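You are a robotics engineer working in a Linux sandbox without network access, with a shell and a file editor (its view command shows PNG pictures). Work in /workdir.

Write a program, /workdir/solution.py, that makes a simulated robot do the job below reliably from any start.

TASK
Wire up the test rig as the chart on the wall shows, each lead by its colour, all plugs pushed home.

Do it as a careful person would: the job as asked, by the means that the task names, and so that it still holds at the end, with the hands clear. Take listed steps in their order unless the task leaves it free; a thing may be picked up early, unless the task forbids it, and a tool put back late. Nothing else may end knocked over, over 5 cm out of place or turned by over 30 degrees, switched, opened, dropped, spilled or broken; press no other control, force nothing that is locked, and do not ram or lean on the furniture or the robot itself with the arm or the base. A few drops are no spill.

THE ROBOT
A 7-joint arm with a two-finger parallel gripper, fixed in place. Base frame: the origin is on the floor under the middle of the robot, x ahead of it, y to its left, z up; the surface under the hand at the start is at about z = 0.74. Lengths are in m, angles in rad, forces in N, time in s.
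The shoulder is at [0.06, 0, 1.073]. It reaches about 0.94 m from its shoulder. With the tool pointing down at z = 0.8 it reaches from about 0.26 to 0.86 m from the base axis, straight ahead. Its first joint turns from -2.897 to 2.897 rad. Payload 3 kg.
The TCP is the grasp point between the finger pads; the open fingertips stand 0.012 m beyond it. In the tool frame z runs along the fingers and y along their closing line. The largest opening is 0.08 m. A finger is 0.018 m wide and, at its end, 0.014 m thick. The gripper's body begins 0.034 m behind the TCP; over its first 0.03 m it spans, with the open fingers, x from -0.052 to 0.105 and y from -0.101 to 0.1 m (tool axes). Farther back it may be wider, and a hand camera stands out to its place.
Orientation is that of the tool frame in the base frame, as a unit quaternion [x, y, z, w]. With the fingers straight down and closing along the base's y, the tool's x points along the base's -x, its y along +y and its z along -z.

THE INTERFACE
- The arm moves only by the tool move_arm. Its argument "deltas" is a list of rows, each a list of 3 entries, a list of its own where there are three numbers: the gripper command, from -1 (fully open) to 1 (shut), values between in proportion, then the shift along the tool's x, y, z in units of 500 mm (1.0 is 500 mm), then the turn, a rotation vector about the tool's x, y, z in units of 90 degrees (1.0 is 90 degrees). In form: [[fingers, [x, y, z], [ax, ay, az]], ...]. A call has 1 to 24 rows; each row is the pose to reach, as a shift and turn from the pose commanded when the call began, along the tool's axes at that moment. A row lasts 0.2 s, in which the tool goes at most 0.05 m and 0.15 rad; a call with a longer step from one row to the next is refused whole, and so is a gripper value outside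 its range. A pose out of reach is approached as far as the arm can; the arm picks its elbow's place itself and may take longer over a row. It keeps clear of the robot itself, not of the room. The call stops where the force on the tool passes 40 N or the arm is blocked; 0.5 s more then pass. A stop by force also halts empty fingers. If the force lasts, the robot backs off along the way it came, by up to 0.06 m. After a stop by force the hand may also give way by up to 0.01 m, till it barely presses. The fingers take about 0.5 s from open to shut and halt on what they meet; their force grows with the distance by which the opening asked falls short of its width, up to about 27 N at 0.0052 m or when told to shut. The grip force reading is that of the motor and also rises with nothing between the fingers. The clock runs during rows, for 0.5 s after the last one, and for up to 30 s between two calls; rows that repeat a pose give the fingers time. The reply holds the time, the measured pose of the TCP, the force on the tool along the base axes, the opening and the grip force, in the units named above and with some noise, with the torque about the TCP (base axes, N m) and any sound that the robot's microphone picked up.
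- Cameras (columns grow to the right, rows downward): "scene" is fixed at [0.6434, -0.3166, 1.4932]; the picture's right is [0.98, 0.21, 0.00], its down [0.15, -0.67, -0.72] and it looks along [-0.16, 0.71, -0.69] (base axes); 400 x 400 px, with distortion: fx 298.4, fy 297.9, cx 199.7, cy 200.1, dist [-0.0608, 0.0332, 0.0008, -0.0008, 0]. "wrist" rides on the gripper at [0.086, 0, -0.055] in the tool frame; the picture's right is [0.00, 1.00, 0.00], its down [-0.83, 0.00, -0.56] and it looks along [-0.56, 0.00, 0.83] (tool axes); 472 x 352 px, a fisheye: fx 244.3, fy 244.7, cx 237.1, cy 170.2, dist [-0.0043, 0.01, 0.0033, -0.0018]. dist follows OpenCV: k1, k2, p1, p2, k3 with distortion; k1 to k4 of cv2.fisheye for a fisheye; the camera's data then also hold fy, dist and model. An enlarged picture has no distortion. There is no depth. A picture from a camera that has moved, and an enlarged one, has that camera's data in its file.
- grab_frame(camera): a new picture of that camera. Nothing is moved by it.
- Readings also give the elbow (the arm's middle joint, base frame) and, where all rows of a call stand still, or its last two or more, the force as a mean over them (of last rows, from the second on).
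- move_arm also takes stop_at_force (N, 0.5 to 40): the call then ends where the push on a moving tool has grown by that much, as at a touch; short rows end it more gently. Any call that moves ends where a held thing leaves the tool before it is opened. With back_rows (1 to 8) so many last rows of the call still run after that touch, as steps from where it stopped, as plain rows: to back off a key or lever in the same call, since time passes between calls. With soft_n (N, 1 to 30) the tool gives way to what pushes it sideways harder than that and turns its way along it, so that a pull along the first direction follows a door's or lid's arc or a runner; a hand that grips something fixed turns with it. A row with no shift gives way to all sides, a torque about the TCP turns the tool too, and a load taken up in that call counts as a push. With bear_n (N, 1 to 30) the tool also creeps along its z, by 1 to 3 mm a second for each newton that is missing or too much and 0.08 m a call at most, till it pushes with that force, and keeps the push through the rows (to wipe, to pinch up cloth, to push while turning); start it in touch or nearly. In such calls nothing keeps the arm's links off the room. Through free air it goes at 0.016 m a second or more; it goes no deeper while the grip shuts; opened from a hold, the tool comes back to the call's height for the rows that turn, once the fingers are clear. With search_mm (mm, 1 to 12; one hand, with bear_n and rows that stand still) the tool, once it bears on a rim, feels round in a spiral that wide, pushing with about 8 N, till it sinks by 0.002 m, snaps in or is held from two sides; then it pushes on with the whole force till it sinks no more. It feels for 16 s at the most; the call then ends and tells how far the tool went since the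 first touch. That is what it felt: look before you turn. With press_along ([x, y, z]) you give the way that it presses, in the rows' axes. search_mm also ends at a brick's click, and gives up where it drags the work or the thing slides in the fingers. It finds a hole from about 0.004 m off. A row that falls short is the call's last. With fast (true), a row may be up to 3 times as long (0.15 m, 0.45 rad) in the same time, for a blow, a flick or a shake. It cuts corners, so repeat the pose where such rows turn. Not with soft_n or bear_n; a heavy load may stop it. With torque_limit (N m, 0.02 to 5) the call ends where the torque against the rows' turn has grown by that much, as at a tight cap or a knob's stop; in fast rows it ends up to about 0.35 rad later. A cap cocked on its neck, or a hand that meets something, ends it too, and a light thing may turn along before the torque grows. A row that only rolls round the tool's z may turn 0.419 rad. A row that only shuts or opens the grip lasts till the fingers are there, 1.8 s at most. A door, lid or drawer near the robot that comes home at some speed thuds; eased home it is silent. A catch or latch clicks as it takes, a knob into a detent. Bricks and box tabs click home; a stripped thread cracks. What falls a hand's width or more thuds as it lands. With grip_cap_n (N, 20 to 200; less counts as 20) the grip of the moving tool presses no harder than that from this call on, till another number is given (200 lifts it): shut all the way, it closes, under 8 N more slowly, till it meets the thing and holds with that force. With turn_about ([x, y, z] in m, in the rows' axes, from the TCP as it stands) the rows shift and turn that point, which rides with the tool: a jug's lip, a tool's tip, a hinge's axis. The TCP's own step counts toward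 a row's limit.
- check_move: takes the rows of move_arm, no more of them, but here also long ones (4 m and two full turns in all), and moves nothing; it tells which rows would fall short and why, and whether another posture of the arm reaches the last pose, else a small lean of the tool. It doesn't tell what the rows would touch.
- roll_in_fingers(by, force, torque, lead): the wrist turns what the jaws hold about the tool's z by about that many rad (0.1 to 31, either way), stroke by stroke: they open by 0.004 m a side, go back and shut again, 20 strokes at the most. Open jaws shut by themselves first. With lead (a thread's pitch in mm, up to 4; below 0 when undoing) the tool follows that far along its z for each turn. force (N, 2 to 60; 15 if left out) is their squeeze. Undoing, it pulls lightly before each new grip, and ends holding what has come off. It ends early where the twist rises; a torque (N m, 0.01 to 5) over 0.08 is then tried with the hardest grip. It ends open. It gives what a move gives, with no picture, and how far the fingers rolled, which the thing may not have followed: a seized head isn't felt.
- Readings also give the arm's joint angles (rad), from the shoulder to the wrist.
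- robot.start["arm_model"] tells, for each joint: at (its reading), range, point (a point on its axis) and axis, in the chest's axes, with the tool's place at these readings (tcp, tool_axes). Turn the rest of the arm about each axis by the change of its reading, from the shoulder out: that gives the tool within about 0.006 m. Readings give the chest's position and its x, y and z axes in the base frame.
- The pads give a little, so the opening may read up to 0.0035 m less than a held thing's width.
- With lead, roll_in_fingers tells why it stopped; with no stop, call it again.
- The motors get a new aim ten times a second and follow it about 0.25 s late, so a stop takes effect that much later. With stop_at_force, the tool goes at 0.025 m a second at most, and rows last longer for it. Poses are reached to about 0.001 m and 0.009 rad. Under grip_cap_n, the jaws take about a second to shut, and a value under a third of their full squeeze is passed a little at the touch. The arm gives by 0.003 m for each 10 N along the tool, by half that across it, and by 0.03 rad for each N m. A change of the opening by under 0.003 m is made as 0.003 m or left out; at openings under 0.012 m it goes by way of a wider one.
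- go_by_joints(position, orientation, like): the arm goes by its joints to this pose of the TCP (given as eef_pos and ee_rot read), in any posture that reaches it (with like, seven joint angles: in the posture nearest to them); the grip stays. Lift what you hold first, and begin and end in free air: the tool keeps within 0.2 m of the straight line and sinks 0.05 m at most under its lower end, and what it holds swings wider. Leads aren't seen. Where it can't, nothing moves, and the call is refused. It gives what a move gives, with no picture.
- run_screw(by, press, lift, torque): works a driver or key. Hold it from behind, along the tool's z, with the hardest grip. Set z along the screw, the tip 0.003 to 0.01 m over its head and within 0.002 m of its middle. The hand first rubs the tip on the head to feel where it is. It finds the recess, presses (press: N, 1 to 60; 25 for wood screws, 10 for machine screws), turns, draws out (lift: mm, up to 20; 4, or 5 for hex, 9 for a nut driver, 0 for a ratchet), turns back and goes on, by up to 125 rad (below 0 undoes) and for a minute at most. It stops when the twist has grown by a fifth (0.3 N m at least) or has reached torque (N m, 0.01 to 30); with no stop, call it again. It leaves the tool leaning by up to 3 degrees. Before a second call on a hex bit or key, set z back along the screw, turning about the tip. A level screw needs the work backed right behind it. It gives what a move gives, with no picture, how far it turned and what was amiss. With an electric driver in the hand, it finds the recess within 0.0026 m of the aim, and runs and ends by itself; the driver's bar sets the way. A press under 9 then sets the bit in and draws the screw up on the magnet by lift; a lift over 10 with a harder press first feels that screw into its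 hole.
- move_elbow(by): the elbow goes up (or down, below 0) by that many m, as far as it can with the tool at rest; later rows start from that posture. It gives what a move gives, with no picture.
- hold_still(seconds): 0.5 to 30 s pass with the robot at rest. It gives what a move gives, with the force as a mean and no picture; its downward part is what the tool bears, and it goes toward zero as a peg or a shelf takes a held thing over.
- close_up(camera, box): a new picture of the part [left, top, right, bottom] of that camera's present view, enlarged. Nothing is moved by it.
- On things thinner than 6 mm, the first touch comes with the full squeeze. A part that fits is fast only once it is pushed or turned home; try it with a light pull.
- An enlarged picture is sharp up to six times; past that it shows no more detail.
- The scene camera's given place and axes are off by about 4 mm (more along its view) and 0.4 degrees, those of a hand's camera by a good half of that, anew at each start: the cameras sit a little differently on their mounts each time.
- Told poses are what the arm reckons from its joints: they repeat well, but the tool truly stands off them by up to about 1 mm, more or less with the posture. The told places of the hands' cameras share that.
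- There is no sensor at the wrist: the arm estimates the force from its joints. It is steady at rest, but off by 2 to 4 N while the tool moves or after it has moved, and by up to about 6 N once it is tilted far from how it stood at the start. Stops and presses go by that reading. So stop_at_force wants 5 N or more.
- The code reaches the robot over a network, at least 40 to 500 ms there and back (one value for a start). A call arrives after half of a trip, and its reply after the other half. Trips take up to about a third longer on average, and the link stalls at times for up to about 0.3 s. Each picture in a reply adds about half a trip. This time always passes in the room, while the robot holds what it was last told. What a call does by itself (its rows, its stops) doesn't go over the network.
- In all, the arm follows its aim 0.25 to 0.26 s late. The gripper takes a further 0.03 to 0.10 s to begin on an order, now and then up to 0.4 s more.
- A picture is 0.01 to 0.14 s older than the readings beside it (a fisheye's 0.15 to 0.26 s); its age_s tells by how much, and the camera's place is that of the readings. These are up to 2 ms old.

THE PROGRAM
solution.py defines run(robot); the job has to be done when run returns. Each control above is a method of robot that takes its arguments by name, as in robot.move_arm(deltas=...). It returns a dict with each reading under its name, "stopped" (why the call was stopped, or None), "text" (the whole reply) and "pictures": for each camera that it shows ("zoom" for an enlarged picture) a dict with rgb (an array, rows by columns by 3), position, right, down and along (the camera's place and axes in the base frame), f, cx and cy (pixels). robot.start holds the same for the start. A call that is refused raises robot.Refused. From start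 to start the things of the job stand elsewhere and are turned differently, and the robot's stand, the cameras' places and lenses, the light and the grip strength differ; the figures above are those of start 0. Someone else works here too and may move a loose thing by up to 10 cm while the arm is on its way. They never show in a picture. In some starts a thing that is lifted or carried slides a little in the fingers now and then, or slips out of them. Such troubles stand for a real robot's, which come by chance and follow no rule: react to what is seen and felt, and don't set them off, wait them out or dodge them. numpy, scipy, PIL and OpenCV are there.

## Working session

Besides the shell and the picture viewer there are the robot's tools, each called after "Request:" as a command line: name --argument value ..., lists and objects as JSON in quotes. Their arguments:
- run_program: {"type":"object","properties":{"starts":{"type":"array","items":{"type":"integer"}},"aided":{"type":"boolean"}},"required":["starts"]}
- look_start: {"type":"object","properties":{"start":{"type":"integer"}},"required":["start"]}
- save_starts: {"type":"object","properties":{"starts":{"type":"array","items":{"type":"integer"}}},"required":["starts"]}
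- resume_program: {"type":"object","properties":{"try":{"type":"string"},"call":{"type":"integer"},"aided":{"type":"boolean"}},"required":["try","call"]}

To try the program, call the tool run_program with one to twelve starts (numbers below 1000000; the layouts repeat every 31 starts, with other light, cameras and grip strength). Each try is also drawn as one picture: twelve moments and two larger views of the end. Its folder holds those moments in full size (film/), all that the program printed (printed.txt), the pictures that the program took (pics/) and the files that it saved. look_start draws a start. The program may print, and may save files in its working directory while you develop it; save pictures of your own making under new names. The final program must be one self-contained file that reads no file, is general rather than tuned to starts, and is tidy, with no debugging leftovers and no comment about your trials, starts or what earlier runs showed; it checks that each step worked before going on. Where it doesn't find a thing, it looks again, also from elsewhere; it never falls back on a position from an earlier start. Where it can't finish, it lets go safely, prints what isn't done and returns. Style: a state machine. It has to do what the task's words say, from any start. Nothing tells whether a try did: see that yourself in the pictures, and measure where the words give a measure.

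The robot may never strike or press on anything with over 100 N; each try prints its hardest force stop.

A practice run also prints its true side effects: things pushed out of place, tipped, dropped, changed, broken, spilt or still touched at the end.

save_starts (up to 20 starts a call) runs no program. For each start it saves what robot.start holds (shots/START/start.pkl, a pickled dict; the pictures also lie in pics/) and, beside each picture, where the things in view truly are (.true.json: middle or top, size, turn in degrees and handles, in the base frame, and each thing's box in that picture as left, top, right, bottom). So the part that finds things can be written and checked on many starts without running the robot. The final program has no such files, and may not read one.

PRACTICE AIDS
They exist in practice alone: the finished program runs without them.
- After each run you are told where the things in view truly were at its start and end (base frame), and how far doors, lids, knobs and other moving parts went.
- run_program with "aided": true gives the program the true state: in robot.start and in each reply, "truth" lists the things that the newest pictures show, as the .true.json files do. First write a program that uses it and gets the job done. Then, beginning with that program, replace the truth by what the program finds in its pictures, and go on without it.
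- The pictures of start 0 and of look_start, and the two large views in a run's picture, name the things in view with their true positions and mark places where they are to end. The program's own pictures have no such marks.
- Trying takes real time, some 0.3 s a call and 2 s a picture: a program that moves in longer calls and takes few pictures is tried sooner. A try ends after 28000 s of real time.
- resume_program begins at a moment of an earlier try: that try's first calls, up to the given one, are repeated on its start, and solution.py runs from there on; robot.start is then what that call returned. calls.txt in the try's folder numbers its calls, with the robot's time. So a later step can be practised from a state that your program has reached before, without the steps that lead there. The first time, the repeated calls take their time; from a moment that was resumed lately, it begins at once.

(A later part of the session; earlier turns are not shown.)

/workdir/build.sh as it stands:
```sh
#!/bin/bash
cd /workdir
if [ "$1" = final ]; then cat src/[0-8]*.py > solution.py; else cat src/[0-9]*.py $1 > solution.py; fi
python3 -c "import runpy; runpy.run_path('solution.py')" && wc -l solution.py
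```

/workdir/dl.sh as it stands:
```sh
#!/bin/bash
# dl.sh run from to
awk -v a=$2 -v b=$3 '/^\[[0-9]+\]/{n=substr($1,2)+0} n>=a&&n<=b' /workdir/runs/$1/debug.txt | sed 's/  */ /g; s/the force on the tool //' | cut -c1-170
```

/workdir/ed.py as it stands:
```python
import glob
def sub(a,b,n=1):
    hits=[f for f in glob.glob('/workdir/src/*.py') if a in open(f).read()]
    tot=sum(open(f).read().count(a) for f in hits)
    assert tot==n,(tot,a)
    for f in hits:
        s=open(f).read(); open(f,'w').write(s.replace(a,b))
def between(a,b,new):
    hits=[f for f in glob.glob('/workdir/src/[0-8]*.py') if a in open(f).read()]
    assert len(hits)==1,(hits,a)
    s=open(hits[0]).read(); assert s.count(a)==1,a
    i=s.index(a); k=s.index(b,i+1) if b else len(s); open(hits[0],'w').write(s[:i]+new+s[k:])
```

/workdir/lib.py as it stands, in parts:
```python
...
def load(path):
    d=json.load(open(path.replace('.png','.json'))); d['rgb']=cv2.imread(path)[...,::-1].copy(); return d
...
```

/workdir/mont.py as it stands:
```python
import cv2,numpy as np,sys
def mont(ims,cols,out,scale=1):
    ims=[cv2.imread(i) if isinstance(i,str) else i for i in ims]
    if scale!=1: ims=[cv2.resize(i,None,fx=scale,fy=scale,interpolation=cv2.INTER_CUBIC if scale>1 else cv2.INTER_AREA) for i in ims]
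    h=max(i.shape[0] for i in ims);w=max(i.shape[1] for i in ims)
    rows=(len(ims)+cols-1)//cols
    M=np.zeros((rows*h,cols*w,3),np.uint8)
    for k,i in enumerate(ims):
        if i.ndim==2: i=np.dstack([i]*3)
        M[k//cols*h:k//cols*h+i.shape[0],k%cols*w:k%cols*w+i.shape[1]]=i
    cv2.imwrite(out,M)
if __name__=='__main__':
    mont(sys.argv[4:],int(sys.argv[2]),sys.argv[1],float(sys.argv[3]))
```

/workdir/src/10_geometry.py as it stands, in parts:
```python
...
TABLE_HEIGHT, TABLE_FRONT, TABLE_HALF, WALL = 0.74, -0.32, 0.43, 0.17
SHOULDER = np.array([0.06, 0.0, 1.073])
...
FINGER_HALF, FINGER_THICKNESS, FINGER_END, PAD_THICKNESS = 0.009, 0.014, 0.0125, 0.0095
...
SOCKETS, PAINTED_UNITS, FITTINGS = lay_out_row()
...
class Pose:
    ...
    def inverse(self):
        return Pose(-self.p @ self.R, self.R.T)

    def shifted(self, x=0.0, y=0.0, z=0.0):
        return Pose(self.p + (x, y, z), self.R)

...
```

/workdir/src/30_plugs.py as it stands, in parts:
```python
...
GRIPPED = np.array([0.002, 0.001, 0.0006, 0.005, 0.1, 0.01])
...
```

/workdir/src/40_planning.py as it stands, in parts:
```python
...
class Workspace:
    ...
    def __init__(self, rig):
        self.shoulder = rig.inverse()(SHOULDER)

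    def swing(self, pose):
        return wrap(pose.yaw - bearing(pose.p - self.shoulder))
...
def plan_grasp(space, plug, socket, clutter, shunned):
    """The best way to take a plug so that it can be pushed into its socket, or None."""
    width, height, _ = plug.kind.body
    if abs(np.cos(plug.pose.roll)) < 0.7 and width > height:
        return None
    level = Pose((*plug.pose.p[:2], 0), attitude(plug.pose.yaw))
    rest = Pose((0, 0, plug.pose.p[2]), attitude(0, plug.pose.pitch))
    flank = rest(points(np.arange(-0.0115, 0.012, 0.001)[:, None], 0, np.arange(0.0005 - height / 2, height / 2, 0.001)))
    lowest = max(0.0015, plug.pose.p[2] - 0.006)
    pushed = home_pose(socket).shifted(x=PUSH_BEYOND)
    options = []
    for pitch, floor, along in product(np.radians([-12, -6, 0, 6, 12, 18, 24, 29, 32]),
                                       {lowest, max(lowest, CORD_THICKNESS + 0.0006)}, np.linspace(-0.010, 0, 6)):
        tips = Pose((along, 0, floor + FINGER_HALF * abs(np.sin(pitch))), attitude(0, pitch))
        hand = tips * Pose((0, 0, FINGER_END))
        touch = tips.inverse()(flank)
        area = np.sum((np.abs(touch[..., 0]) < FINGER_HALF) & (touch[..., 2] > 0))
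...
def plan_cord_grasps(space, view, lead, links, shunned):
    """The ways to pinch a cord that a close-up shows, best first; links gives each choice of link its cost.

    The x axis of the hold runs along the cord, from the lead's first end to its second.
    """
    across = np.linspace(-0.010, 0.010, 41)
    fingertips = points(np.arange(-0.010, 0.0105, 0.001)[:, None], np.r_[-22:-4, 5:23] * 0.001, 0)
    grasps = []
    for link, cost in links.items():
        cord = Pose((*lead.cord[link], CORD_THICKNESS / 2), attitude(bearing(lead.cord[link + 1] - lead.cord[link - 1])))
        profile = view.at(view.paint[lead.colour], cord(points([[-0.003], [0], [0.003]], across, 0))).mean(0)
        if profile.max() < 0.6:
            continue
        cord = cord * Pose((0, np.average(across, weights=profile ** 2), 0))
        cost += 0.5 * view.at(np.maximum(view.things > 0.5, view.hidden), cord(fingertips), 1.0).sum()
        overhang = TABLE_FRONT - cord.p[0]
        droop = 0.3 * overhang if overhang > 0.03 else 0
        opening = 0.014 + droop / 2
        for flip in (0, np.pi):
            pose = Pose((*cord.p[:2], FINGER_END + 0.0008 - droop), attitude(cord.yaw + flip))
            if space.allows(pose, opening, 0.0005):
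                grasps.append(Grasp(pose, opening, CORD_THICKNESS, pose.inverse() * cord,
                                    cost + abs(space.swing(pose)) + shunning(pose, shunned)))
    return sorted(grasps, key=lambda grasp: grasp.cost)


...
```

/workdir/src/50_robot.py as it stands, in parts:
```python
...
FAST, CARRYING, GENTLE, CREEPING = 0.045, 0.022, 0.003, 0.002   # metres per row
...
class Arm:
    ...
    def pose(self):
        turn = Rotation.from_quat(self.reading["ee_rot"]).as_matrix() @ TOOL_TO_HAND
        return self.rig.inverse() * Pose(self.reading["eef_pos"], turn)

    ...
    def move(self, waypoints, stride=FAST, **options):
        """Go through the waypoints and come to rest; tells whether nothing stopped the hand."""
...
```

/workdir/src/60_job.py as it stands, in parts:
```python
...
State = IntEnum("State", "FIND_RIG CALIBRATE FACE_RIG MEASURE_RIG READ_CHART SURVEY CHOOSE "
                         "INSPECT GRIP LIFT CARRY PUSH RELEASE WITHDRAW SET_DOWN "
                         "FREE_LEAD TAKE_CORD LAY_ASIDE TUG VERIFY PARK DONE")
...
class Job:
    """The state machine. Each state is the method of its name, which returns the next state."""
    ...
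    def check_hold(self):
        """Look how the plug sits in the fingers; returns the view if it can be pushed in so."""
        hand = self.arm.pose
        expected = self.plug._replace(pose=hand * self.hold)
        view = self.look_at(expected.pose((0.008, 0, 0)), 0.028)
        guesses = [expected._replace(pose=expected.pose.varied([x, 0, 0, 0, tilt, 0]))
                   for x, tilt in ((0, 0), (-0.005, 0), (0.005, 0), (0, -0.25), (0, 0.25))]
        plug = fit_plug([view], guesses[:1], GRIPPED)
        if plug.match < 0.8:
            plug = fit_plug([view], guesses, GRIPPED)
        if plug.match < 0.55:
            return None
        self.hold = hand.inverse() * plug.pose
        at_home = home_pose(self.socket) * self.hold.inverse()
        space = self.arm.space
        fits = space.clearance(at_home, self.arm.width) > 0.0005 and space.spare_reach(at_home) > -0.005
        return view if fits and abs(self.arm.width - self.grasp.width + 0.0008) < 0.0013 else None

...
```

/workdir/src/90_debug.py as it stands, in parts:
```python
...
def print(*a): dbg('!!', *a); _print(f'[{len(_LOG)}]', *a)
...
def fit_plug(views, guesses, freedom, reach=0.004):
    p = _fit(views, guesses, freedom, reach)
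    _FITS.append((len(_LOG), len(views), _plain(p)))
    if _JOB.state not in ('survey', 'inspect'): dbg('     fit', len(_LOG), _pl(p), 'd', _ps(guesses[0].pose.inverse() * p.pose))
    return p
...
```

```bash
cd /workdir && cat lib.py | head -60; python3 - <<'E'
import pickle,glob
L=[]
for f in sorted(glob.glob('runs/021_start35/log*.pkl')): L+=pickle.load(open(f,'rb'))
for i in list(range(41,47))+list(range(171,177)):
    n,kw,r=L[i]
    if n=='move_arm':
        print(i+1,{k:v for k,v in kw.items() if k!='deltas'},len(kw['deltas']),[round(x*500,2) for x in kw['deltas'][-1][1]],round(kw['deltas'][-1][0],2), r['eef_pos'], r['ft_force'], r['grip_width'], r['stopped'])
E
grep -n "rig" runs/021_start35/debug.txt; grep -h -A0 "   rig" runs/021_*/debug.txt | awk 'NR%3==0'
```

```text
import glob,pickle,time,json,sys,os
for _f in sorted(glob.glob('/workdir/src/[0-8]*.py')):
    exec(compile(open(_f).read(),_f,'exec'))
from mont import mont
np.set_printoptions(precision=4,suppress=True,linewidth=170)
def load(path):
    d=json.load(open(path.replace('.png','.json'))); d['rgb']=cv2.imread(path)[...,::-1].copy(); return d
FLIP=np.diag([-1.,1,-1])
def hand_of(r): return Pose(r['eef_pos'],Rotation.from_quat(r['ee_rot']).as_matrix()@FLIP)
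def bgr(v): return np.ascontiguousarray(np.clip(v.rgb,0,255).astype(np.uint8)[...,::-1])
def draw(im,v,plug,col=(255,255,0),scale=1):
    for part in PLUG_PARTS[plug.kind]:
        h=cv2.convexHull((((v.project(plug.pose(part))+.5)*scale-.5)*16).astype(np.int32))
        cv2.polylines(im,[h],True,col,1,cv2.LINE_AA,4)
    return im
def unplain(v):
    if isinstance(v,tuple) and v and isinstance(v[0],str) and v[0].startswith('#'):
        n=v[0][1:]
        if n=='Pose': return Pose(v[1],v[2])
        if n in('dict','Counter'): return eval(n)({unplain(k):unplain(x) for k,x in v[1]})
        try: return globals()[n](*[unplain(x) for x in v[1:]])
        except Exception: return None
    if isinstance(v,list): return [unplain(x) for x in v]
    return v
def unpack(r):
    r=dict(r)
    if r.get('pictures'): r['pictures']={c:dict(p,rgb=cv2.imdecode(np.frombuffer(p['rgb'],np.uint8),1)[...,::-1]) for c,p in r['pictures'].items()}
    return r
class Run:
    class Refused(Exception): pass
    def __init__(s,name):
        d=s.dir='runs/'+name
        st,s.states,s.fits=pickle.load(open(d+'/a_states.pkl','rb')); s.start=unpack(st)
        s.log=[x for f in sorted(glob.glob(d+'/log*.pkl')) for x in pickle.load(open(f,'rb'))]; s.i=0; s.states.append((len(s.log),"end",*s.states[-1][2:]))
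    def __getattr__(s,name):
        def call(**kw):
            if name=='move_arm':
                if s.log[s.i][0]==name: s.i+=1
                return s.reading(s.i)
            while s.log[s.i][0]!=name: s.i+=1
            s.j.arm.reading=s.reading(s.i)
            s.i+=1; return unpack(s.log[s.i-1][2])
        return call
    def reading(s,i): return ([s.start]+[l[2] for l in s.log[:i] if l[0]=='move_arm'])[-1]
    def job(s,i):
        n,name,v,rig,me,op=[x for x in s.states if x[0]<=i][-1]
        j=s.j=Job(s); vars(j).update({k:x for k,x in unplain(v).items() if k in vars(j)}); j.arm.set_rig(unplain(rig)); j.camera.mount_error=me; j.arm.opening=op; j.arm.reading=s.reading(i); s.i=i
        return j
    def view(s,i,place=None):
        """view of call number i (1-based)"""
        j=s.job(i-1); p=list(unpack(s.log[i-1][2])['pictures'].values())[0]
        v=View(p,j.arm.rig.inverse(),j.camera.mount_error)
        if j.table_rgb is None or s.log[i-1][0]!='close_up': return v
        if place is None:
            d=v.rays()[v.rgb.shape[0]//2,v.rgb.shape[1]//2]; place=v.pose.p+d*(v.pose.p[2]-.005)/max(-d[2],.2)
        return j.look_at(place,0.03)
    def show(s,a,b,cols=5,scale=0.7,out='v/a.png'):
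        ims=[]
        for i in (range(a,b+1) if isinstance(a,int) else a):
            if i<=len(s.log) and s.log[i-1][0]!='move_arm':
42 {} 2 [0.14, 0.27, 0.28] 0.65 [0.2315, 0.4678, 0.7518] [0.1, -0.7, -1.6] 0.014 None
43 {} 2 [0.2, -0.57, 0.29] 0.65 [0.2325, 0.4681, 0.7519] [0.0, 0.1, -2.3] 0.014 None
44 {} 2 [-0.36, 0.3, 0.39] 0.65 [0.2321, 0.4677, 0.7516] [0.5, 0.2, 1.0] 0.014 None
45 {} 1 [0.0, 0.0, 0.0] 1.0 [0.2313, 0.4669, 0.7518] [-0.6, 0.3, -1.0] 0.007 stopped in row 1: the force on the tool passed its limit at 56 N (the readings are from after the stop); the commanded pose is now the measured one
46 {} 1 [0.0, 0.0, 0.0] 0.65 [0.2312, 0.4668, 0.7516] [-0.4, -0.1, -1.2] 0.014 None
47 {} 4 [0.06, 0.17, -45.0] 0.65 [0.2305, 0.4665, 0.7965] [1.1, 1.6, -0.7] 0.014 None
172 {} 13 [36.98, 8.72, 94.71] 0.65 [0.3704, 0.3824, 0.7812] [0.3, -0.4, 1.1] 0.0138 None
173 {'stop_at_force': 7} 11 [0.96, 0.57, 29.68] 0.65 [0.3714, 0.381, 0.754] [0.1, 0.8, 5.5] 0.0135 None
174 {} 2 [-0.79, 0.69, 2.48] 0.65 [0.3702, 0.3813, 0.7516] [2.3, 1.0, -0.7] 0.0138 stopped in row 2: the force on the tool passed its limit at 49 N (the readings are from after the stop); the commanded pose is now the measured one
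175 {} 1 [0.0, 0.0, 0.0] 1.0 [0.3702, 0.3813, 0.7516] [2.4, 1.0, -0.6] 0.0025 None
176 {} 24 [-156.38, 113.93, -135.94] 1.0 [0.1925, 0.4586, 0.8869] [-0.2, 0.8, -2.3] 0.0025 None
177 {} 14 [73.35, 82.11, 133.98] 1.0 [0.1866, 0.3485, 0.7531] [-0.1, -0.8, -1.3] 0.0025 None
1:[0] t=0 find_rig
2:   rig [551.9 535.3 740. ] [43.4  0.   0. ]
5:[9] t=6 face_rig
6:   rig [553.9 530.5 740. ] [44.3  0.   0. ]
7:[11] t=8 measure_rig
8:   rig [554.9 531.7 738.2] [45.  0.  0.]
   rig [768.2 -62.3 740. ] [-0.7 -0.   0. ]
--
   rig [589.7 499.5 740. ] [44.4  0.   0. ]
--
   rig [591.2 428.  740. ] [44.6  0.   0. ]
--
   rig [627.3 463.5 740. ] [44.9  0.   0. ]
--
   rig [553.9 530.5 740. ] [44.3  0.   0. ]
--
   rig [627.8 393.4 740. ] [45.1  0.   0. ]
--
   rig [588.6 427.5 740. ] [45.1  0.   0. ]
--
   rig [589.9 428.1 740. ] [44.9  0.   0. ]
--
   rig [520.1 499.2 740. ] [44.6  0.   0. ]
--
   rig [518.9 498.5 740. ] [43.8  0.   0. ]
--
   rig [589.5 498.6 740. ] [45.  0.  0.]
--
   rig [555.8 533.  740. ] [45.  0.  0.]
```

```bash
cd /workdir && for d in runs/019_* runs/021_*; do echo $d $(grep "   rig" $d/debug.txt | tail -1) $(grep "   mount" $d/debug.txt); done; ls runs/021_start35; python3 - <<'E'
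import json,glob
for d in sorted(glob.glob('/workdir/shots/*'))[:25]:
    f=glob.glob(d+'/pics/*scene.true.json')+glob.glob(d+'/*scene.true.json')
    if f:
        t=json.load(open(f[0]))
        t=t if isinstance(t,list) else t.get('things',t)
        print(d,[ (k.get('name'),k.get('middle') or k.get('top')) for k in t][:2] if isinstance(t,list) else list(t.items())[:2])
E
```

```text
runs/019_start17 rig [591. 427. 740.5] [45. 0. 0.] mount [ 2. -0.5 1.7] [96.4 92.4 84.6]
runs/019_start18 rig [591.3 426.5 739.5] [45. 0. 0.] mount [ 0.1 -0.3 -0.4] [115.9 108.4 101.4]
runs/019_start19 rig [555.5 391.9 740. ] [45. 0. 0.] mount [ 3.2 1.5 -0.5] [85.8 83. 79.8]
runs/019_start20 rig [590.3 427.9 740.6] [45.1 0. 0. ] mount [1.3 0.3 1.8] [ 96.2 101.2 102.8]
runs/019_start21 rig [626.2 391.7 739.7] [45. 0. 0.] mount [-1.7 -2.3 -0.6] [80.1 77.9 69.6]
runs/019_start22 rig [626.1 392.4 740.4] [45.1 0. 0. ] mount [-0.3 0.4 4.5] [100.7 94.9 87.8]
runs/019_start23 rig [484.5 461.5 739.5] [45. 0. 0.] mount [-1.7 -2. 1.9] [130.5 125.7 114.9]
runs/019_start24 rig [626.4 391.8 739.7] [45.1 0. 0. ] mount [-1. 1.2 -1.5] [120.8 117.5 110.2]
runs/019_start25 rig [590.5 497.9 739.6] [45. 0. 0.] mount [ 0.5 1.1 -2.2] [76.9 74.2 69.5]
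runs/019_start26 rig [627.3 462.6 739.7] [44.9 0. 0. ] mount [ 0.1 -1.1 -0.4] [94.9 97.4 95.6]
runs/019_start27 rig [590.6 426.7 739. ] [45.1 0. 0. ] mount [ 0.5 -0.9 0.2] [ 94. 98.7 107.6]
runs/019_start28 rig [519.9 497.2 739.5] [45. 0. 0.] mount [ 2.9 -1.8 0.6] [94.5 93.7 92.5]
runs/021_start29 rig [768.2 -64.2 739.4] [0.1 0. 0. ] mount [-2.1 -1.6 2.5] [99.1 93. 87. ]
runs/021_start30 rig [590.4 497.3 740.1] [45. 0. 0.] mount [ 1. -1.2 -0.6] [104.8 109.1 109.5]
runs/021_start31 rig [591.6 426.2 739.7] [44.9 0. 0. ] mount [-1.6 1.1 1.1] [91.7 94.8 94.3]
runs/021_start33 rig [627.1 461.4 739.6] [44.9 0. 0. ] mount [-0.4 0.5 2.6] [104.9 102.6 97.7]
runs/021_start35 rig [554.9 531.7 738.2] [45. 0. 0.] mount [ 2.8 -2.7 3.5] [123.6 123.8 123. ]
runs/021_start36 rig [626.5 391.9 741.4] [45.1 0. 0. ] mount [-1.2 -1.5 1.3] [114.3 113.9 113.7]
runs/021_start37 rig [590.1 427.1 740.6] [45.1 0. 0. ] mount [-1.2 -2.3 0.4] [91.3 88.3 80.2]
runs/021_start38 rig [589.7 427.7 739.8] [45.1 0. 0. ] mount [-3.9 -0.6 -3. ] [112.5 112.4 108.2]
runs/021_start39 rig [520. 497.8 740. ] [45.1 0. 0. ] mount [ 3.1 -0.6 -0.1] [134.6 117.6 102.7]
runs/021_start40 rig [520.4 496.8 738.6] [45. 0. 0.] mount [-0.7 0.3 -3.6] [129.8 126.8 121. ]
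runs/021_start41 rig [590.8 497.8 739.5] [45. 0. 0.] mount [-1. -2. -3.1] [106.4 102.9 97.9]
runs/021_start42 rig [555.8 532.4 740.3] [45. 0. 0.] mount [-1.4 -0.7 -0.7] [103.1 100.4 97.1]
a_states.pkl
calls.txt
debug.txt
film
film.png
log00.pkl
log01.pkl
log02.pkl
log03.pkl
pics
printed.txt
solution.py
/workdir/shots/0 [('green lead', None), ('green plug', None)]
/workdir/shots/1 [('green lead', None), ('green plug', None)]
/workdir/shots/10 [('green lead', None), ('green plug', None)]
/workdir/shots/11 [('green lead', None), ('green plug', None)]
/workdir/shots/12 [('green lead', None), ('green plug', None)]
/workdir/shots/13 [('green lead', None), ('green plug', None)]
/workdir/shots/14 [('green lead', None), ('green plug', None)]
/workdir/shots/15 [('green lead', None), ('green plug', None)]
/workdir/shots/16 [('green lead', None), ('green plug', None)]
/workdir/shots/17 [('green lead', None), ('green plug', None)]
/workdir/shots/18 [('green lead', None), ('green plug', None)]
/workdir/shots/19 [('green lead', None), ('green plug', None)]
/workdir/shots/2 [('green lead', None), ('green plug', None)]
/workdir/shots/20 [('green lead', None), ('green plug', None)]
/workdir/shots/21 [('green lead', None), ('green plug', None)]
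/workdir/shots/22 [('green lead', None), ('green plug', None)]
/workdir/shots/23 [('green lead', None), ('green plug', None)]
/workdir/shots/24 [('green lead', None), ('green plug', None)]
/workdir/shots/25 [('green lead', None), ('green plug', None)]
/workdir/shots/26 [('green lead', None), ('green plug', None)]
/workdir/shots/27 [('green lead', None), ('green plug', None)]
/workdir/shots/28 [('green lead', None), ('green plug', None)]
/workdir/shots/29 [('green lead', None), ('green plug', None)]
/workdir/shots/3 [('green lead', None), ('green plug', None)]
/workdir/shots/30 [('green lead', None), ('green plug', None)]
```

```bash
cd /workdir && python3 - <<'E'
from ed import *
sub('''        self.shoulder = rig.inverse()(SHOULDER)
''','''        self.shoulder = rig.inverse()(SHOULDER)
        self.table = 0.7 * (TABLE_HEIGHT - rig.p[2])   # between its seen and its known level
''')
sub('lowest = max(0.0015, plug.pose.p[2] - 0.006)','lowest = max(space.table + 0.0015, plug.pose.p[2] - 0.006)')
sub('FINGER_END + 0.0008 - droop)','space.table + FINGER_END + 0.0008 - droop)')
sub('''            plug = fit_plug([view], guesses, GRIPPED)
''','''            slipped = fit_plug([view], guesses[1:], GRIPPED)
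            plug = slipped if slipped.match > plug.match + 0.06 else plug
''')
E
ls exp; cat exp/*.py | head -80; grep -h "fit\|hold" runs/021_start38/debug.txt | head -0; grep -n -B8 -A3 '^!!' runs/021_start38/debug.txt runs/021_start41/debug.txt | sed 's/  */ /g' | cut -c1-200
```

```text
drag.py
e1.py
e2.py
e3.py
e4.py
e5.py
few.py
hand.py
sv.py
tow.py
def prepare(job):
    ops=[('green',16,0.005,0.33),('white',16,0.22,-0.33),('red',16,0.11,None),('purple',16,0.05,None),('yellow',10,0.005,None),('blue',16,0.22,-0.22),None]
    def survey(s):
        s.arm.opening=MAX_OPENING; s.look_from((-0.17,0,0.38),pitch=-0.3)
        op=ops.pop(0); found=[]; own=0; things=0; c=op[0] if op else 'red'
        kind=[k.kind for k in s.wiring if s.wiring[k]==c][0]
        for y in (0.3,0,-0.3):
            m=np.array([-0.15,y,0]); v=s.look_at(m,0.17)
            things=np.maximum(things,v.at(v.things,MAP)); own=np.maximum(own,v.at(v.paint[c]*v.before_rig,MAP)); found+=find_plugs(v,c,kind,m,0.19)
        if not op: return State.PARK
        p=distinct(found)[:2]
        if len(p)<2: return State.SURVEY
        s.course=trace_cord(own,things,p[0].pose,p[1].pose); s.op=op; s.plug=p[0]; s.socket=SOCKETS[0]
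        return State.SET_DOWN
    def drag(s):
        c,k,h,y=s.op; co=s.course; a=s.arm
        while co[k,0]<-0.3 or abs(co[k,1])>0.42: k-=1
        d=co[k+1]-co[k-1]; yaw=np.arctan2(d[1],d[0])
        P=min((Pose((*co[k],FINGER_END),attitude(yaw+f)) for f in (0,np.pi)),key=lambda P:abs(a.space.swing(P)-0.25))
        a.opening=0.018; s.go(P.shifted(z=0.02)); s.look_at(P.p*[1,1,0],0.04)
        a.move([P.shifted(z=-0.002)],GENTLE,stop_at_force=6); dbg('touch',_ps(a.pose),a.force)
        a.move([P.shifted(z=0.0006)],GENTLE); dbg('up',_ps(a.pose),a.force); a.set_fingers(0); print(c,'width',a.width,a.force); s.look_at(P.p*[1,1,0],0.04)
        dx=-0.38-co[16,0]; dy=0 if y is None else y-co[16,1]
        G=P.shifted(dx,dy,0.002)
        if h>0.2:
            a.move([P.shifted(0.17*(1-np.cos(t)),0,0.17*np.sin(t)) for t in (.4,.8,1.2)]+[P.shifted(0.11,0,h)],CARRYING); s.robot.grab_frame(camera='scene')
            a.move([G.shifted(0.17,0,h)],CARRYING); s.robot.grab_frame(camera='scene')
            a.move([G.shifted(0.18*(1-np.cos(t))-0.01,0,0.19*np.sin(t)) for t in (1.5,1.3,1.1,.8,.4)]+[G],CARRYING)
        else:
            a.move([P.shifted(z=h),G.shifted(z=h),G],0.015)
        print('  end width',a.width); s.robot.grab_frame(camera='scene')
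        a.set_fingers(0.016); a.move([a.pose.shifted(z=0.05)],CARRYING)
        return State.SURVEY
    Job.survey=survey; Job.set_down=drag; _wrap_state('survey'); _wrap_state('set_down'); Job.report=lambda s:None
def run(robot):
    a=Arm(robot); yaw=np.radians(45); O=np.array([.587,.422,0]); Z=Rot.from_euler('z',yaw).as_matrix()
    W=lambda x,y,z: O+Z@np.array([x,y,z])
    for y in (0.3,0.1,-0.1,-0.3):
        t=time.time(); p=W(-0.04,y,0.80); R=down(yaw)
        r=a.go(p,R); print('move',time.time()-t,r['text'],list(r['pictures'].keys()),list(r.keys()))
        print('err',(a.p-p)*1e3,Rot.from_matrix(a.R@R.T).as_rotvec())
        r=a.go(p,R); print('err',(a.p-p)*1e3,Rot.from_matrix(a.R@R.T).as_rotvec())
        t=time.time(); r=robot.grab_frame(camera='wrist'); print('grab',time.time()-t,r['text'],list(r.keys()))
        t=time.time(); r=robot.close_up(camera='wrist',box=[137,130,337,280]); print('zoom',time.time()-t,r['text'],r['pictures']['zoom']['rgb'].shape)
        t=time.time(); r=robot.close_up(camera='wrist',box=[197,210,277,290]); print('zoom',time.time()-t,r['text'],r['pictures']['zoom']['rgb'].shape)
def run(robot):
    a=Arm(robot); yaw=np.radians(45); O=np.array([.587,.422,0]); Z=Rot.from_euler('z',yaw).as_matrix()
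    W=lambda x,y,z: O+Z@np.array([x,y,z]); log=[]
    def shot(box):
        r=robot.close_up(camera='wrist',box=box); log.append((dict(a.r),r['pictures']['zoom']))
    for y in np.arange(0.35,-0.36,-0.1):
        a.go(W(-0.03,y,0.85),down(yaw,0.5),hold=2); shot([137,100,337,240])
    for y in np.arange(-0.3,0.36,0.1):
        a.go(W(-0.09,y,0.85),down(yaw,0.6),hold=2); shot([137,100,337,240])
    a.go(W(-0.15,-0.1,0.9),down(yaw,0.),hold=2)
    for w in (0.04,0.018,0):
        r=a.jaws(w); print(r['text']); shot([167,200,307,340])
        v=View(robot.start['pictures']['scene']); u=v.project(a.p+[0,0,0.03])
        robot.close_up(camera='scene',box=[int(u[0]-40),int(u[1]-40),int(u[0]+40),int(u[1]+40)])
    pickle.dump(log,open('log.pkl','wb'))
def run(robot):
    j=Job0(robot); j.calibrate()
    pickle.dump((j.x,j.obs,j.res,j.log),open('log.pkl','wb'))
def run(robot):
    j=Job0(robot); a=j.a; j.x=np.array([0.591,0.4271,0.7635,0.7854,-0.0014,-0.0042,-0.0049,0.003,-0.0044,0.0007]); Z=rz(j.x[3])
    np.set_printoptions(precision=2,suppress=True,linewidth=170)
    def fine(p,R,n=3):
        for i in range(n):
            a.go(p,R)
            if np.linalg.norm(a.p-p)<0.00025: break
    def truth(name): return [t for t in robot.grab_frame(camera='wrist')['truth'] if t['name']==name+' plug']
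    for name,near,k,w,L in [('red',[0.499,0.442],3,.018,.032),('red',None,5,.018,.032),('yellow',[0.621,0.356],7,.018,.032),('purple',[0.37,0.611],0,.011,.034),('white',[0.666,0.058],12,.012,.03)]:
        if near is None: near=other
        a.go(np.r_[near[:2],0.82],down(j.x[3])); a.jaws(w+0.012)
        T=truth(name); t=min(T,key=lambda t:np.linalg.norm(np.array(t['centre'][:2])-near[:2])); print(t); L=t['size'][2]
        yaw=np.radians((t['yaw']+90-45+90)%180-90+45); R=down(yaw); c=np.array(t['centre']); u=rz(yaw)[:,0]; hz=t['size'][1]/2
        g=c+u*(0.010-L/2); g[2]=0.7535
        a.go(g+[0,0,0.025],R); j.zoom(c,0.03,'pre'); fine(g,R); j.zoom(c,0.025,'open'); r=a.jaws(0); print('grip',r['grip_width'],r['grasp_force'],r['ft_force'],(a.p-g)*1e3)
        tip=R.T@(np.r_[(c+u*L/2)[:2],0.74+hz]-a.p); tip[1]=0; j.zoom(c,0.022,'shut')
        a.go(g+[0,0,0.025],R); R=down(j.x[3]); S=j.sock(k); a.go(S-R@tip+Z@[-0.03,0,0.015],R,step=0.025)
runs/021_start38/debug.txt-306- plug white [-207.6 -322.4 5. ] [-93.1 0.1 0. ] m=0.96
runs/021_start38/debug.txt-307- grasp [-207.5 -320.4 14. ] [-93.1 0. 0. ] hold [ 2. 0. -9.] [0. 0.1 0. ] gap 4.0 cost 7
runs/021_start38/debug.txt-308-[396] t=502 grip
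runs/021_start38/debug.txt-309- fit 398 white [-207.7 -322.8 5. ] [-93.1 0. 0. ] m=0.95 d [ 0.4 -0.1 -0. ] [ 0.1 -0. -0. ]
runs/021_start38/debug.txt-310- hold [ 2.1 0. -8.6] [0. 0.1 0. ] w 0.0122
runs/021_start38/debug.txt-311-[403] t=511 lift
runs/021_start38/debug.txt-312- fit 405 white [-208.2 -322.1 42. ] [-93. -0.4 -0.1] m=0.66 d [ 0.1 -0.7 -0.1] [ 0.1 -0.5 -0. ]
runs/021_start38/debug.txt-313- fit 405 white [-208.3 -324.5 42.9] [-93. 12.5 -0.1] m=0.70 d [ 2.4 -0.7 0.7] [ 0.1 12.3 -0. ]
runs/021_start38/debug.txt:314:!! white lead: the plug didn't come up in good order
runs/021_start38/debug.txt-315- hold [ 4.5 -0.7 -7.8] [ 0.1 12.4 -0. ] w 0.0122
runs/021_start38/debug.txt-316-[405] t=512 set_down
runs/021_start38/debug.txt-317-[411] t=523 survey
--
runs/021_start38/debug.txt-348- fit 454 orange [-12.1 30.5 23. ] [ 0.1 0. -0. ] m=0.83 d [-0.1 -0.5 0. ] [ 0.1 0. -0. ]
runs/021_start38/debug.txt-349- fit 456 red [-12. 70.4 23. ] [ 0.1 0. -0. ] m=0.84 d [-0. -0.6 -0. ] [ 0.1 0. -0. ]
runs/021_start38/debug.txt-350- fit 458 green [-11.5 109.8 23. ] [0.1 0. 0. ] m=0.79 d [ 0.5 -1.2 0. ] [0.1 0. 0. ]
runs/021_start38/debug.txt-351- fit 460 red [-11.9 180.4 23. ] [ 0.1 0. -0. ] m=0.85 d [ 0.1 -0.6 -0. ] [ 0.1 0. -0. ]
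runs/021_start38/debug.txt-352- fit 462 green [-11.9 249.2 23. ] [ 0.1 -0. 0. ] m=0.93 d [ 0.1 -1.8 -0. ] [ 0.1 -0. 0. ]
runs/021_start38/debug.txt-353- fit 464 purple [-11.2 290.4 23. ] [0.1 0. 0. ] m=0.71 d [ 0.8 -0.6 0. ] [0.1 0. 0. ]
runs/021_start38/debug.txt-354- fit 466 purple [-11.3 353.6 23. ] [0.1 0. 0. ] m=0.93 d [ 0.7 -1.4 -0. ] [0.1 0. 0. ]
runs/021_start38/debug.txt-355-[466] t=580 park
runs/021_start38/debug.txt:356:!! All plugs are home.
--
runs/021_start41/debug.txt-49-[87] t=104 carry
runs/021_start41/debug.txt-50- fit 90 purple [-38.7 290.1 23.6] [ 0.4 1.4 -0.1] m=0.80 d [ 1.2 -0.7 0.1] [-0.1 1.4 0. ]
runs/021_start41/debug.txt-51- fit 90 purple [-37. 290.2 24.6] [ 0.5 13.1 -0.1] m=0.81 d [ 2.9 -0.7 1. ] [ 0. 13. -0.]
runs/021_start41/debug.txt-52- hold [ 6.5 -0.6 -7.6] [ 0. 11.7 -0. ] w 0.0103
runs/021_start41/debug.txt-53- hole home [-17. 291.3 31.4] [ 0.1 -10.4 0.5]
runs/021_start41/debug.txt-54-[93] t=111 push
runs/021_start41/debug.txt-55- mv 94 [-23.6 292.3 30.6] [ -0. -10.8 0.7] F [-0.7 -0.8 -0.4] w 0.0103 stopped in row 8: the force on the tool changed by as much as was aske []
runs/021_start41/debug.txt-56- mv 95 [-23.7 291.3 31.1] [ 0. -10. 0.4] F [-0.8 -0.4 0.1] w 0.0103 []
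runs/021_start41/debug.txt:57:!! purple lead: the plug didn't go in
runs/021_start41/debug.txt-58-[95] t=114 withdraw
runs/021_start41/debug.txt-59-[96] t=116 set_down
runs/021_start41/debug.txt-60-[102] t=127 survey
--
runs/021_start41/debug.txt-359- fit 480 orange [-12.1 30.5 23. ] [ 0.1 -0. -0. ] m=0.84 d [-0.1 -0.5 0. ] [ 0.1 -0. -0. ]
runs/021_start41/debug.txt-360- fit 482 red [-11.9 70.8 23. ] [0.1 0. 0. ] m=0.86 d [ 0.1 -0.2 -0. ] [0.1 0. 0. ]
runs/021_start41/debug.txt-361- fit 484 green [-12. 110.9 23. ] [0. 0. 0.] m=0.79 d [ 0. -0.1 0. ] [0. 0. 0.]
runs/021_start41/debug.txt-362- fit 486 red [-12.4 181. 23. ] [ 0.1 0. -0. ] m=0.86 d [-0.4 0. -0. ] [ 0.1 0. -0. ]
runs/021_start41/debug.txt-363- fit 488 green [-12. 251.1 23. ] [ 0.1 -0. -0. ] m=0.95 d [ 0. 0.1 -0. ] [ 0.1 -0. -0. ]
runs/021_start41/debug.txt-364- fit 490 purple [-12.4 290.4 23. ] [ 0.1 0. -0. ] m=0.73 d [-0.4 -0.6 0. ] [ 0.1 0. -0. ]
runs/021_start41/debug.txt-365- fit 492 purple [-12.3 355. 23. ] [ 0. 0. -0.] m=0.95 d [-0.3 0. -0. ] [ 0. 0. -0.]
runs/021_start41/debug.txt-366-[492] t=574 park
runs/021_start41/debug.txt:367:!! All plugs are home.
```

```bash
cd /workdir && cat exp/few.py; cat > exp/short.py <<'E'
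def prepare(job):
    real = Job.push
    shorts = [0.002, 0.003, 0.0045, 0.0015, 0.003, 0.0045, 0.002, 0.003, 0.004, 0.002, 0.003, 0.004, 0.002, 0.003]
    tried = set()
    def push(s):
        if s.socket in tried: return real(s)
        tried.add(s.socket); d = shorts.pop(0); s.arm.sounds.discard('snap')
        s.arm.move([s.home.shifted(x=-d)], CREEPING, stop_at_force=6)
        print('short push', SOCKETS.index(s.socket), d, s.arm.sounds)
        return State.RELEASE
    Job.push = push
E
./build.sh exp/short.py
```

```text
def prepare(job):
    f=Job.open_sockets
    Job.open_sockets=lambda s: f(s) if len(s.seated)<3 and sum(s.setbacks.values())<3 else []
1676 solution.py
```

Request:
run_program --starts '[2,4]'

```text
start 2: the program ran to its end; ended at 1647 s after 1189 calls; force stops 0; side effects: none; picture: runs/022_start2/film.png
truly, at the start (base frame, m): green lead middle [0.213, 0.586, 0.742]; green plug middle [0.294, 0.657, 0.745], turned -63.0 degrees; green plug middle [0.318, 0.611, 0.745], turned -63.0 degrees; purple lead middle [0.328, 0.523, 0.742]; purple plug middle [0.395, 0.607, 0.745], turned -53.0 degrees; purple plug middle [0.426, 0.565, 0.745], turned -53.0 degrees; orange lead middle [0.414, 0.468, 0.742]; orange plug middle [0.505, 0.523, 0.745], turned -73.0 degrees; orange plug middle [0.521, 0.474, 0.745], turned -73.0 degrees; red lead middle [0.51, 0.347, 0.742]; red plug middle [0.556, 0.443, 0.745], turned -40.0 degrees; red plug middle [0.596, 0.41, 0.745], turned -40.0 degrees; yellow lead middle [0.437, 0.254, 0.743]; yellow plug middle [0.501, 0.341, 0.746], turned -51.0 degrees; yellow plug middle [0.532, 0.299, 0.745], turned -50.0 degrees; blue lead middle [0.569, 0.258, 0.742]
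truly, at the end (base frame, m): green lead middle [0.426, 0.513, 0.752]; green plug middle [0.444, 0.635, 0.763], turned -45.0 degrees; green plug middle [0.543, 0.536, 0.763], turned -45.0 degrees; purple lead middle [0.319, 0.614, 0.752]; purple plug middle [0.37, 0.708, 0.763], turned -45.0 degrees; purple plug middle [0.415, 0.663, 0.763], turned -46.0 degrees; orange lead middle [0.577, 0.36, 0.751]; orange plug middle [0.599, 0.478, 0.763], turned -45.0 degrees; orange plug middle [0.695, 0.382, 0.763], turned -45.0 degrees; red lead middle [0.461, 0.474, 0.752]; red plug middle [0.493, 0.585, 0.763], turned -45.0 degrees; red plug middle [0.571, 0.507, 0.763], turned -45.0 degrees; yellow lead middle [0.612, 0.322, 0.751]; yellow plug middle [0.647, 0.431, 0.763], turned -45.0 degrees; yellow plug middle [0.722, 0.354, 0.762], turned -48.0 degrees; blue lead middle [0.637, -0.02, 0.661]
[68] short push 10 0.002 set()
[77] white lead: a plug isn't home
[83] white lead: the plug isn't where it was seen
[116] short push 13 0.003 set()
[125] blue lead: a plug isn't home
[177] short push 8 0.0045 set()
[186] orange lead: a plug isn't home
[225] short push 6 0.0015 set()
[234] orange lead: a plug isn't home
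[288] short push 3 0.003 set()
[297] red lead: a plug isn't home
[314] red lead: the plug didn't go in
[344] short push 11 0.0045 set()
[353] blue lead: a plug isn't home
[369] blue lead: the plug didn't go in
[412] short push 5 0.002 set()
[421] red lead: a plug isn't home
[459] short push 4 0.003 set()
[468] green lead: a plug isn't home
[483] green lead: the plug didn't go in
[540] short push 0 0.004 set()
[549] purple lead: a plug isn't home
[593] short push 1 0.002 set()
[602] purple lead: a plug isn't home
[647] green lead: the fingers can't get at the plug
[707] short push 2 0.003 set()
[716] green lead: a plug isn't home
[826] short push 9 0.004 set()
[835] yellow lead: a plug isn't home
[860] short push 7 0.002 set()
[869] yellow lead: a plug isn't home
[894] yellow lead: a plug isn't home
[968] white lead: the plug didn't come up in good order
[984] blue lead: the fingers can't get at the plug
[1025] short push 12 0.003 set()
[1034] white lead: a plug isn't home
[1040] white lead: the plug isn't where it was seen
[1059] blue lead: the plug isn't where it was seen
[1116] blue lead: the plug isn't where it was seen
[1122] blue lead: the fingers can't get at the cord
[1128] blue lead: the plug isn't where it was seen
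[1134] blue lead: the plug isn't where it was seen
[1140] blue lead: the fingers can't get at the cord
[1146] blue lead: the plug isn't where it was seen
[1152] blue lead: the plug isn't where it was seen
[1158] blue lead: the fingers can't get at the cord
[1164] blue lead: the plug isn't where it was seen
[1189] Not done: blue plug into socket 12 from the left; blue plug into socket 14 from the left.
t=1647 real=2103 cpu=142 calls=1189

start 4: the program ran to its end; ended at 1594 s after 1256 calls; force stops 0; side effects: none; picture: runs/022_start4/film.png
truly, at the start (base frame, m): green lead middle [0.17, 0.736, 0.742]; green plug middle [0.267, 0.782, 0.745], turned -79.0 degrees; green plug middle [0.277, 0.731, 0.745], turned -79.0 degrees; purple lead middle [0.281, 0.52, 0.742]; purple plug middle [0.337, 0.611, 0.745], turned -46.0 degrees; purple plug middle [0.373, 0.574, 0.745], turned -46.0 degrees; orange lead middle [0.379, 0.417, 0.742]; orange plug middle [0.386, 0.523, 0.745], turned -18.0 degrees; orange plug middle [0.436, 0.507, 0.745], turned -18.0 degrees; red lead middle [0.426, 0.491, 0.747]; red plug middle [0.524, 0.52, 0.745], turned -82.0 degrees; red plug middle [0.531, 0.468, 0.745], turned -82.0 degrees; yellow lead middle [0.477, 0.32, 0.743]; yellow plug middle [0.546, 0.402, 0.745], turned -55.0 degrees; yellow plug middle [0.578, 0.356, 0.746], turned -55.0 degrees; blue lead middle [0.57, 0.327, 0.742]
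truly, at the end (base frame, m): green lead middle [0.352, 0.586, 0.752]; green plug middle [0.373, 0.706, 0.763], turned -45.0 degrees; green plug middle [0.472, 0.606, 0.763], turned -45.0 degrees; purple lead middle [0.248, 0.684, 0.751]; purple plug middle [0.3, 0.779, 0.763], turned -45.0 degrees; purple plug middle [0.345, 0.734, 0.763], turned -45.0 degrees; orange lead middle [0.506, 0.432, 0.752]; orange plug middle [0.528, 0.55, 0.763], turned -45.0 degrees; orange plug middle [0.624, 0.453, 0.763], turned -45.0 degrees; red lead middle [0.385, 0.551, 0.751]; red plug middle [0.422, 0.656, 0.763], turned -45.0 degrees; red plug middle [0.5, 0.578, 0.763], turned -45.0 degrees; yellow lead middle [0.543, 0.392, 0.751]; yellow plug middle [0.576, 0.501, 0.763], turned -45.0 degrees; yellow plug middle [0.653, 0.425, 0.763], turned -45.0 degrees; blue lead middle [0.692, 0.243, 0.751]
[55] red lead: the fingers can't get at the cord's middle
[124] short push 13 0.002 set()
[133] blue lead: a plug isn't home
[173] short push 11 0.003 set()
[182] blue lead: a plug isn't home
[212] short push 7 0.0045 set()
[221] yellow lead: a plug isn't home
[257] short push 9 0.0015 set()
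[266] yellow lead: a plug isn't home
[282] yellow lead: the plug isn't where it was seen
[333] short push 3 0.003 set()
[342] red lead: a plug isn't home
[366] short push 5 0.0045 set()
[375] red lead: a plug isn't home
[386] green lead: the fingers didn't get the cord alone
[422] short push 1 0.002 set()
[431] purple lead: a plug isn't home
[481] short push 0 0.003 set()
[490] purple lead: a plug isn't home
[561] blue lead: a plug isn't home
[591] blue lead: a plug isn't home
[622] blue lead: a plug isn't home
[632] blue lead: the fingers can't get at the plug
[688] red lead: the plug didn't go in
[790] short push 6 0.004 set()
[799] orange lead: a plug isn't home
[836] short push 8 0.002 set()
[845] orange lead: a plug isn't home
[898] short push 10 0.003 set()
[907] white lead: a plug isn't home
[913] white lead: the plug isn't where it was seen
[974] short push 12 0.004 set()
[983] white lead: a plug isn't home
[989] white lead: the plug isn't where it was seen
[1046] red lead: the fingers didn't get the cord alone
[1130] short push 2 0.002 set()
[1139] green lead: a plug isn't home
[1177] short push 4 0.003 set()
[1186] green lead: a plug isn't home
[1256] All plugs are home.
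t=1594 real=1968 cpu=161 calls=1256
```

```bash
cd /workdir && ./dl.sh 022_start2 56 140; echo ......; ./dl.sh 022_start2 286 372
```

```text
[59] t=78 lift
 fit 61 white [ -91.1 -204.6 41.7] [-6.4 -0.5 0.1] m=0.83 d [-0.1 -0.2 -0.2] [ 0. -0.7 0. ]
 hold [ 2.2 -0.2 -8.1] [ 0. -0.6 0. ] w 0.0122
[61] t=79 carry
 fit 64 white [ -38. -184.5 22.8] [0.1 0.1 0. ] m=0.91 d [-0. 0.4 -0.1] [ 0. 0.4 -0. ]
 hold [ 2.2 0.2 -8.2] [ 0.1 -0.1 -0. ] w 0.0122
 hole home [ -14.2 -186.1 31.3] [-0.1 0.1 0. ]
 mv 68 [ -19.3 -186.2 31. ] [-0.1 -0.2 0.1] F [-0.2 0.1 0.5] w 0.0122 stopped in row 5: changed by as much as was aske []
!! short push 10 0.002 set()
[68] t=88 release
 fit 71 white [ -18.2 -183.6 23. ] [ 0. -0. -0.] m=0.28 d [-6.2 1.4 -0. ] [ 0. -0. -0.]
 fit 73 white [ -12.8 -184.3 23. ] [-0. -0. -0.] m=0.25 d [-0.8 0.7 -0. ] [-0. -0. -0.]
 fit 75 white [ -18.1 -184.4 23. ] [ 0. -0. -0.] m=0.24 d [-6.1 0.6 -0. ] [ 0. -0. -0.]
 fit 77 white [ -18.6 -184.1 23. ] [ 0. -0. -0.] m=0.28 d [-6.6 0.9 0. ] [ 0. -0. -0.]
!! white lead: a plug isn't home
[77] t=96 survey
[81] t=99 choose
 -> white [ -9.9 -192.7 5. ] [-16. 0. 0.] m=0.82 socket 10 aside None under set() []
[81] t=99 inspect
!! white lead: the plug isn't where it was seen
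[83] t=105 survey
[87] t=108 choose
 -> white [ -9.4 -192.8 5. ] [-15.8 0. 0. ] m=0.81 socket 10 aside None under set() [('blue', 0.62)]
[87] t=108 free_lead
[87] t=108 take_cord
 cord grasp [-195.7 -148.2 13.1] [-91.2 -0. 0. ] cost 40 w 0.0028
[94] t=124 lay_aside
[98] t=135 survey
[102] t=138 choose
 -> blue [ -97.4 -161.7 6.8] [-24.1 -11.5 9.1] m=0.76 socket 13 aside None under set() [('yellow', 0.54)]
[102] t=138 inspect
 plug blue [ -98.4 -159.8 5. ] [-17.3 0. -0. ] m=0.96
 grasp [-104. -158. 16.] [-17.3 18. 0. ] hold [ 2.2 0. -12.2] [ 0. -18. 0.] gap 4.0 cost 10
[104] t=144 grip
 fit 106 blue [ -99.1 -158.3 5. ] [-17.5 -0.2 -0. ] m=0.92 d [-1.1 1.2 -0. ] [-0.2 -0.2 0. ]
 hold [ 2.3 0. -12.1] [ 0. -18. 0.] w 0.012
[108] t=151 lift
 fit 110 blue [ -98.8 -159.4 41.5] [-17.4 -1.7 -0. ] m=0.92 d [-0.4 -0.3 -0.5] [ 0. -1.7 0. ]
 hold [ 1.8 -0.3 -12.4] [ 0. -19.7 0. ] w 0.012
[110] t=152 carry
 fit 113 blue [ -36.7 -354.7 23.8] [ 0.2 1.7 -0.1] m=0.93 d [1.2 0.2 0.2] [0. 1.4 0. ]
 hold [ 3. -0. -12.6] [ 0. -18.3 0. ] w 0.012
 hole home [ -18.8 -355. 34.1] [-0. 18.3 -0. ]
 mv 116 [ -23.4 -355.2 34.1] [-0.2 18.4 0. ] F [-1.8 -1.5 -0.1] w 0.012 stopped in row 5: changed by as much as was aske []
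!! short push 13 0.003 set()
[116] t=162 release
 fit 119 blue [ -20.4 -353.7 23. ] [-0. 0. -0.] m=0.30 d [-8.4 1.3 -0. ] [-0. 0. -0.]
 fit 121 blue [ -19.2 -354. 23. ] [-0.1 0. -0. ] m=0.39 d [-7.2 1. -0. ] [-0.1 0. -0. ]
 fit 123 blue [ -19.2 -354.5 23. ] [ 0. 0. -0.] m=0.27 d [-7.2 0.5 -0. ] [ 0. 0. -0.]
 fit 125 blue [ -18.5 -353.8 23. ] [-0.1 -0. 0. ] m=0.47 d [-6.5 1.2 0. ] [-0.1 -0. 0. ]
!! blue lead: a plug isn't home
[125] t=169 survey
[129] t=172 choose
 -> yellow [-185.6 -51.2 9.2] [-5.1 6.6 10.8] m=0.81 socket 9 aside -0.10732979727501027 under set() [('blue', 0.0)]
[129] t=172 take_cord
 cord grasp [-350.3 -9.9 4. ] [-96.6 -0. 0. ] cost 1 w 0.0027
[137] t=189 lay_aside
......
[288] t=396 release
 fit 291 red [-21.2 179.3 23. ] [ 0.3 -0. -0. ] m=0.76 d [-9.2 -1.7 -0. ] [ 0.3 -0. -0. ]
 fit 293 red [-19.7 179. 23. ] [0.3 0. 0. ] m=0.81 d [-7.7 -2. -0. ] [0.3 0. 0. ]
 fit 295 red [-19.6 180.5 23. ] [-0.2 0.1 -0. ] m=0.78 d [-7.6 -0.5 -0. ] [-0.2 0.1 -0. ]
 fit 297 red [-20.1 179.2 23. ] [ 0. 0. -0.] m=0.43 d [-8.1 -1.8 -0. ] [ 0. 0. -0.]
!! red lead: a plug isn't home
[297] t=403 inspect
 plug red [-17.6 178.4 18.1] [ 2.1 10.8 -0.2] m=0.93
 grasp [-22.2 178.2 26.2] [ 2.1 12. 0. ] hold [ 2.8 0. -8.9] [ 0. -1.2 0. ] gap 4.0 cost 7
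[303] t=408 grip
 fit 305 red [-17. 179.8 18.2] [ 2.3 10.9 -0.3] m=0.95 d [0.7 1.4 0. ] [ 0.2 0.1 -0. ]
 hold [ 3. 0. -8.4] [ 0. -1.2 0. ] w 0.0174
 hole home [-16.7 179.8 25.7] [ 2. 12.2 -0.4]
[310] t=418 push
 mv 311 [-20.6 179.8 25.1] [ 2. 11.5 -0.5] F [-3.4 -1. 0.7] w 0.0172 stopped in row 7: changed by as much as was aske []
 mv 312 [-19.3 179.6 24. ] [ 1.9 11.5 -0.7] F [-29.8 -3.6 3.6] w 0.0174 []
 mv 313 [-18.9 179.5 23.7] [ 1.9 11.3 -0.8] F [-35.1 -3.5 4.9] w 0.0172 []
 mv 314 [-18.9 179.4 23.7] [ 1.8 11.5 -0.5] F [-2.8 -2.4 -4.1] w 0.0172 []
!! red lead: the plug didn't go in
[314] t=425 withdraw
[315] t=428 set_down
[321] t=440 survey
[325] t=442 choose
 -> blue [ -81.6 -139.8 5. ] [62.6 -0. 0. ] m=0.77 socket 11 aside None under set() [('white', 0.62), ('blue', 0.55)]
[325] t=442 inspect
 plug blue [ -80.7 -137.4 4.8] [62.9 -0. 1.2] m=0.94
 grasp [ -81.6 -139.2 13.8] [62.9 0. 0. ] hold [ 2. 0. -9.] [ 0. -0. 0.] gap 4.0 cost 7
[331] t=452 grip
 fit 333 blue [ -80.8 -137. 4.8] [63. -0.2 1.2] m=0.95 d [ 0.3 0.3 -0. ] [ 0. -0.1 -0. ]
 hold [ 1.9 0. -8.8] [ 0. -0. 0.] w 0.0122
[335] t=458 lift
 fit 337 blue [ -81.4 -136.8 41.7] [63. -0.5 0.2] m=0.94 d [0.9 0.2 0. ] [ 0. -0.5 -0. ]
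 hold [ 2.8 0.2 -8.8] [ 0. -0.6 -0. ] w 0.0122
[337] t=460 carry
 fit 340 blue [ -40.1 -250.3 22.7] [-0. 0.5 0.2] m=0.85 d [-0.7 -0.1 -0. ] [ 0. 0.6 -0. ]
 hold [ 2. 0.1 -8.8] [ 0. 0.1 -0. ] w 0.0122
 hole home [ -14. -251. 31.8] [-0. -0.1 0. ]
!! short push 11 0.0045 set()
[344] t=470 release
 fit 347 blue [ -19.8 -251.8 23. ] [-0. 0. 0.] m=0.30 d [-7.8 -1.8 -0. ] [-0. 0. 0.]
 fit 349 blue [ -18.9 -251.8 23. ] [-0. 0. 0.] m=0.29 d [-6.9 -1.8 -0. ] [-0. 0. 0.]
 fit 351 blue [ -19.3 -252.4 23. ] [ 0.1 0. -0. ] m=0.53 d [-7.3 -2.4 0. ] [ 0.1 0. -0. ]
 fit 353 blue [ -19.3 -251.4 23. ] [-0.1 -0. -0. ] m=0.25 d [-7.3 -1.4 -0. ] [-0.1 -0. -0. ]
!! blue lead: a plug isn't home
[353] t=477 inspect
 plug blue [ -17.8 -254.1 20.3] [8.6 6.2 2.5] m=0.89
 grasp [ -22.3 -254.8 28.4] [ 8.6 12. 0. ] hold [ 2.8 0. -8.9] [ 0. -5.8 0. ] gap 4.0 cost 8
[359] t=483 grip
 fit 361 blue [ -16.5 -253.2 20.5] [9.1 6.4 2.4] m=0.94 d [1.4 0.6 0. ] [ 0.5 0.2 -0. ]
 hold [ 2.7 0. -8.4] [ 0. -5.8 0. ] w 0.0122
 hole home [ -16.4 -254.4 27.9] [ 8.3 12. -0.1]
[366] t=493 push
 mv 367 [ -20.5 -254.5 28. ] [ 8.5 11.5 0.1] F [-2.4 0.1 -0.5] w 0.0122 stopped in row 6: changed by as much as was aske []
 mv 368 [ -19.8 -254.2 27.2] [ 8.3 11.9 0.1] F [-32.7 5.4 7.3] w 0.0122 []
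 mv 369 [ -19.8 -254. 27.1] [ 8.2 12.3 -0.1] F [-2.5 0.4 -3.2] w 0.0122 []
!! blue lead: the plug didn't go in
[369] t=498 withdraw
[370] t=502 set_down
```

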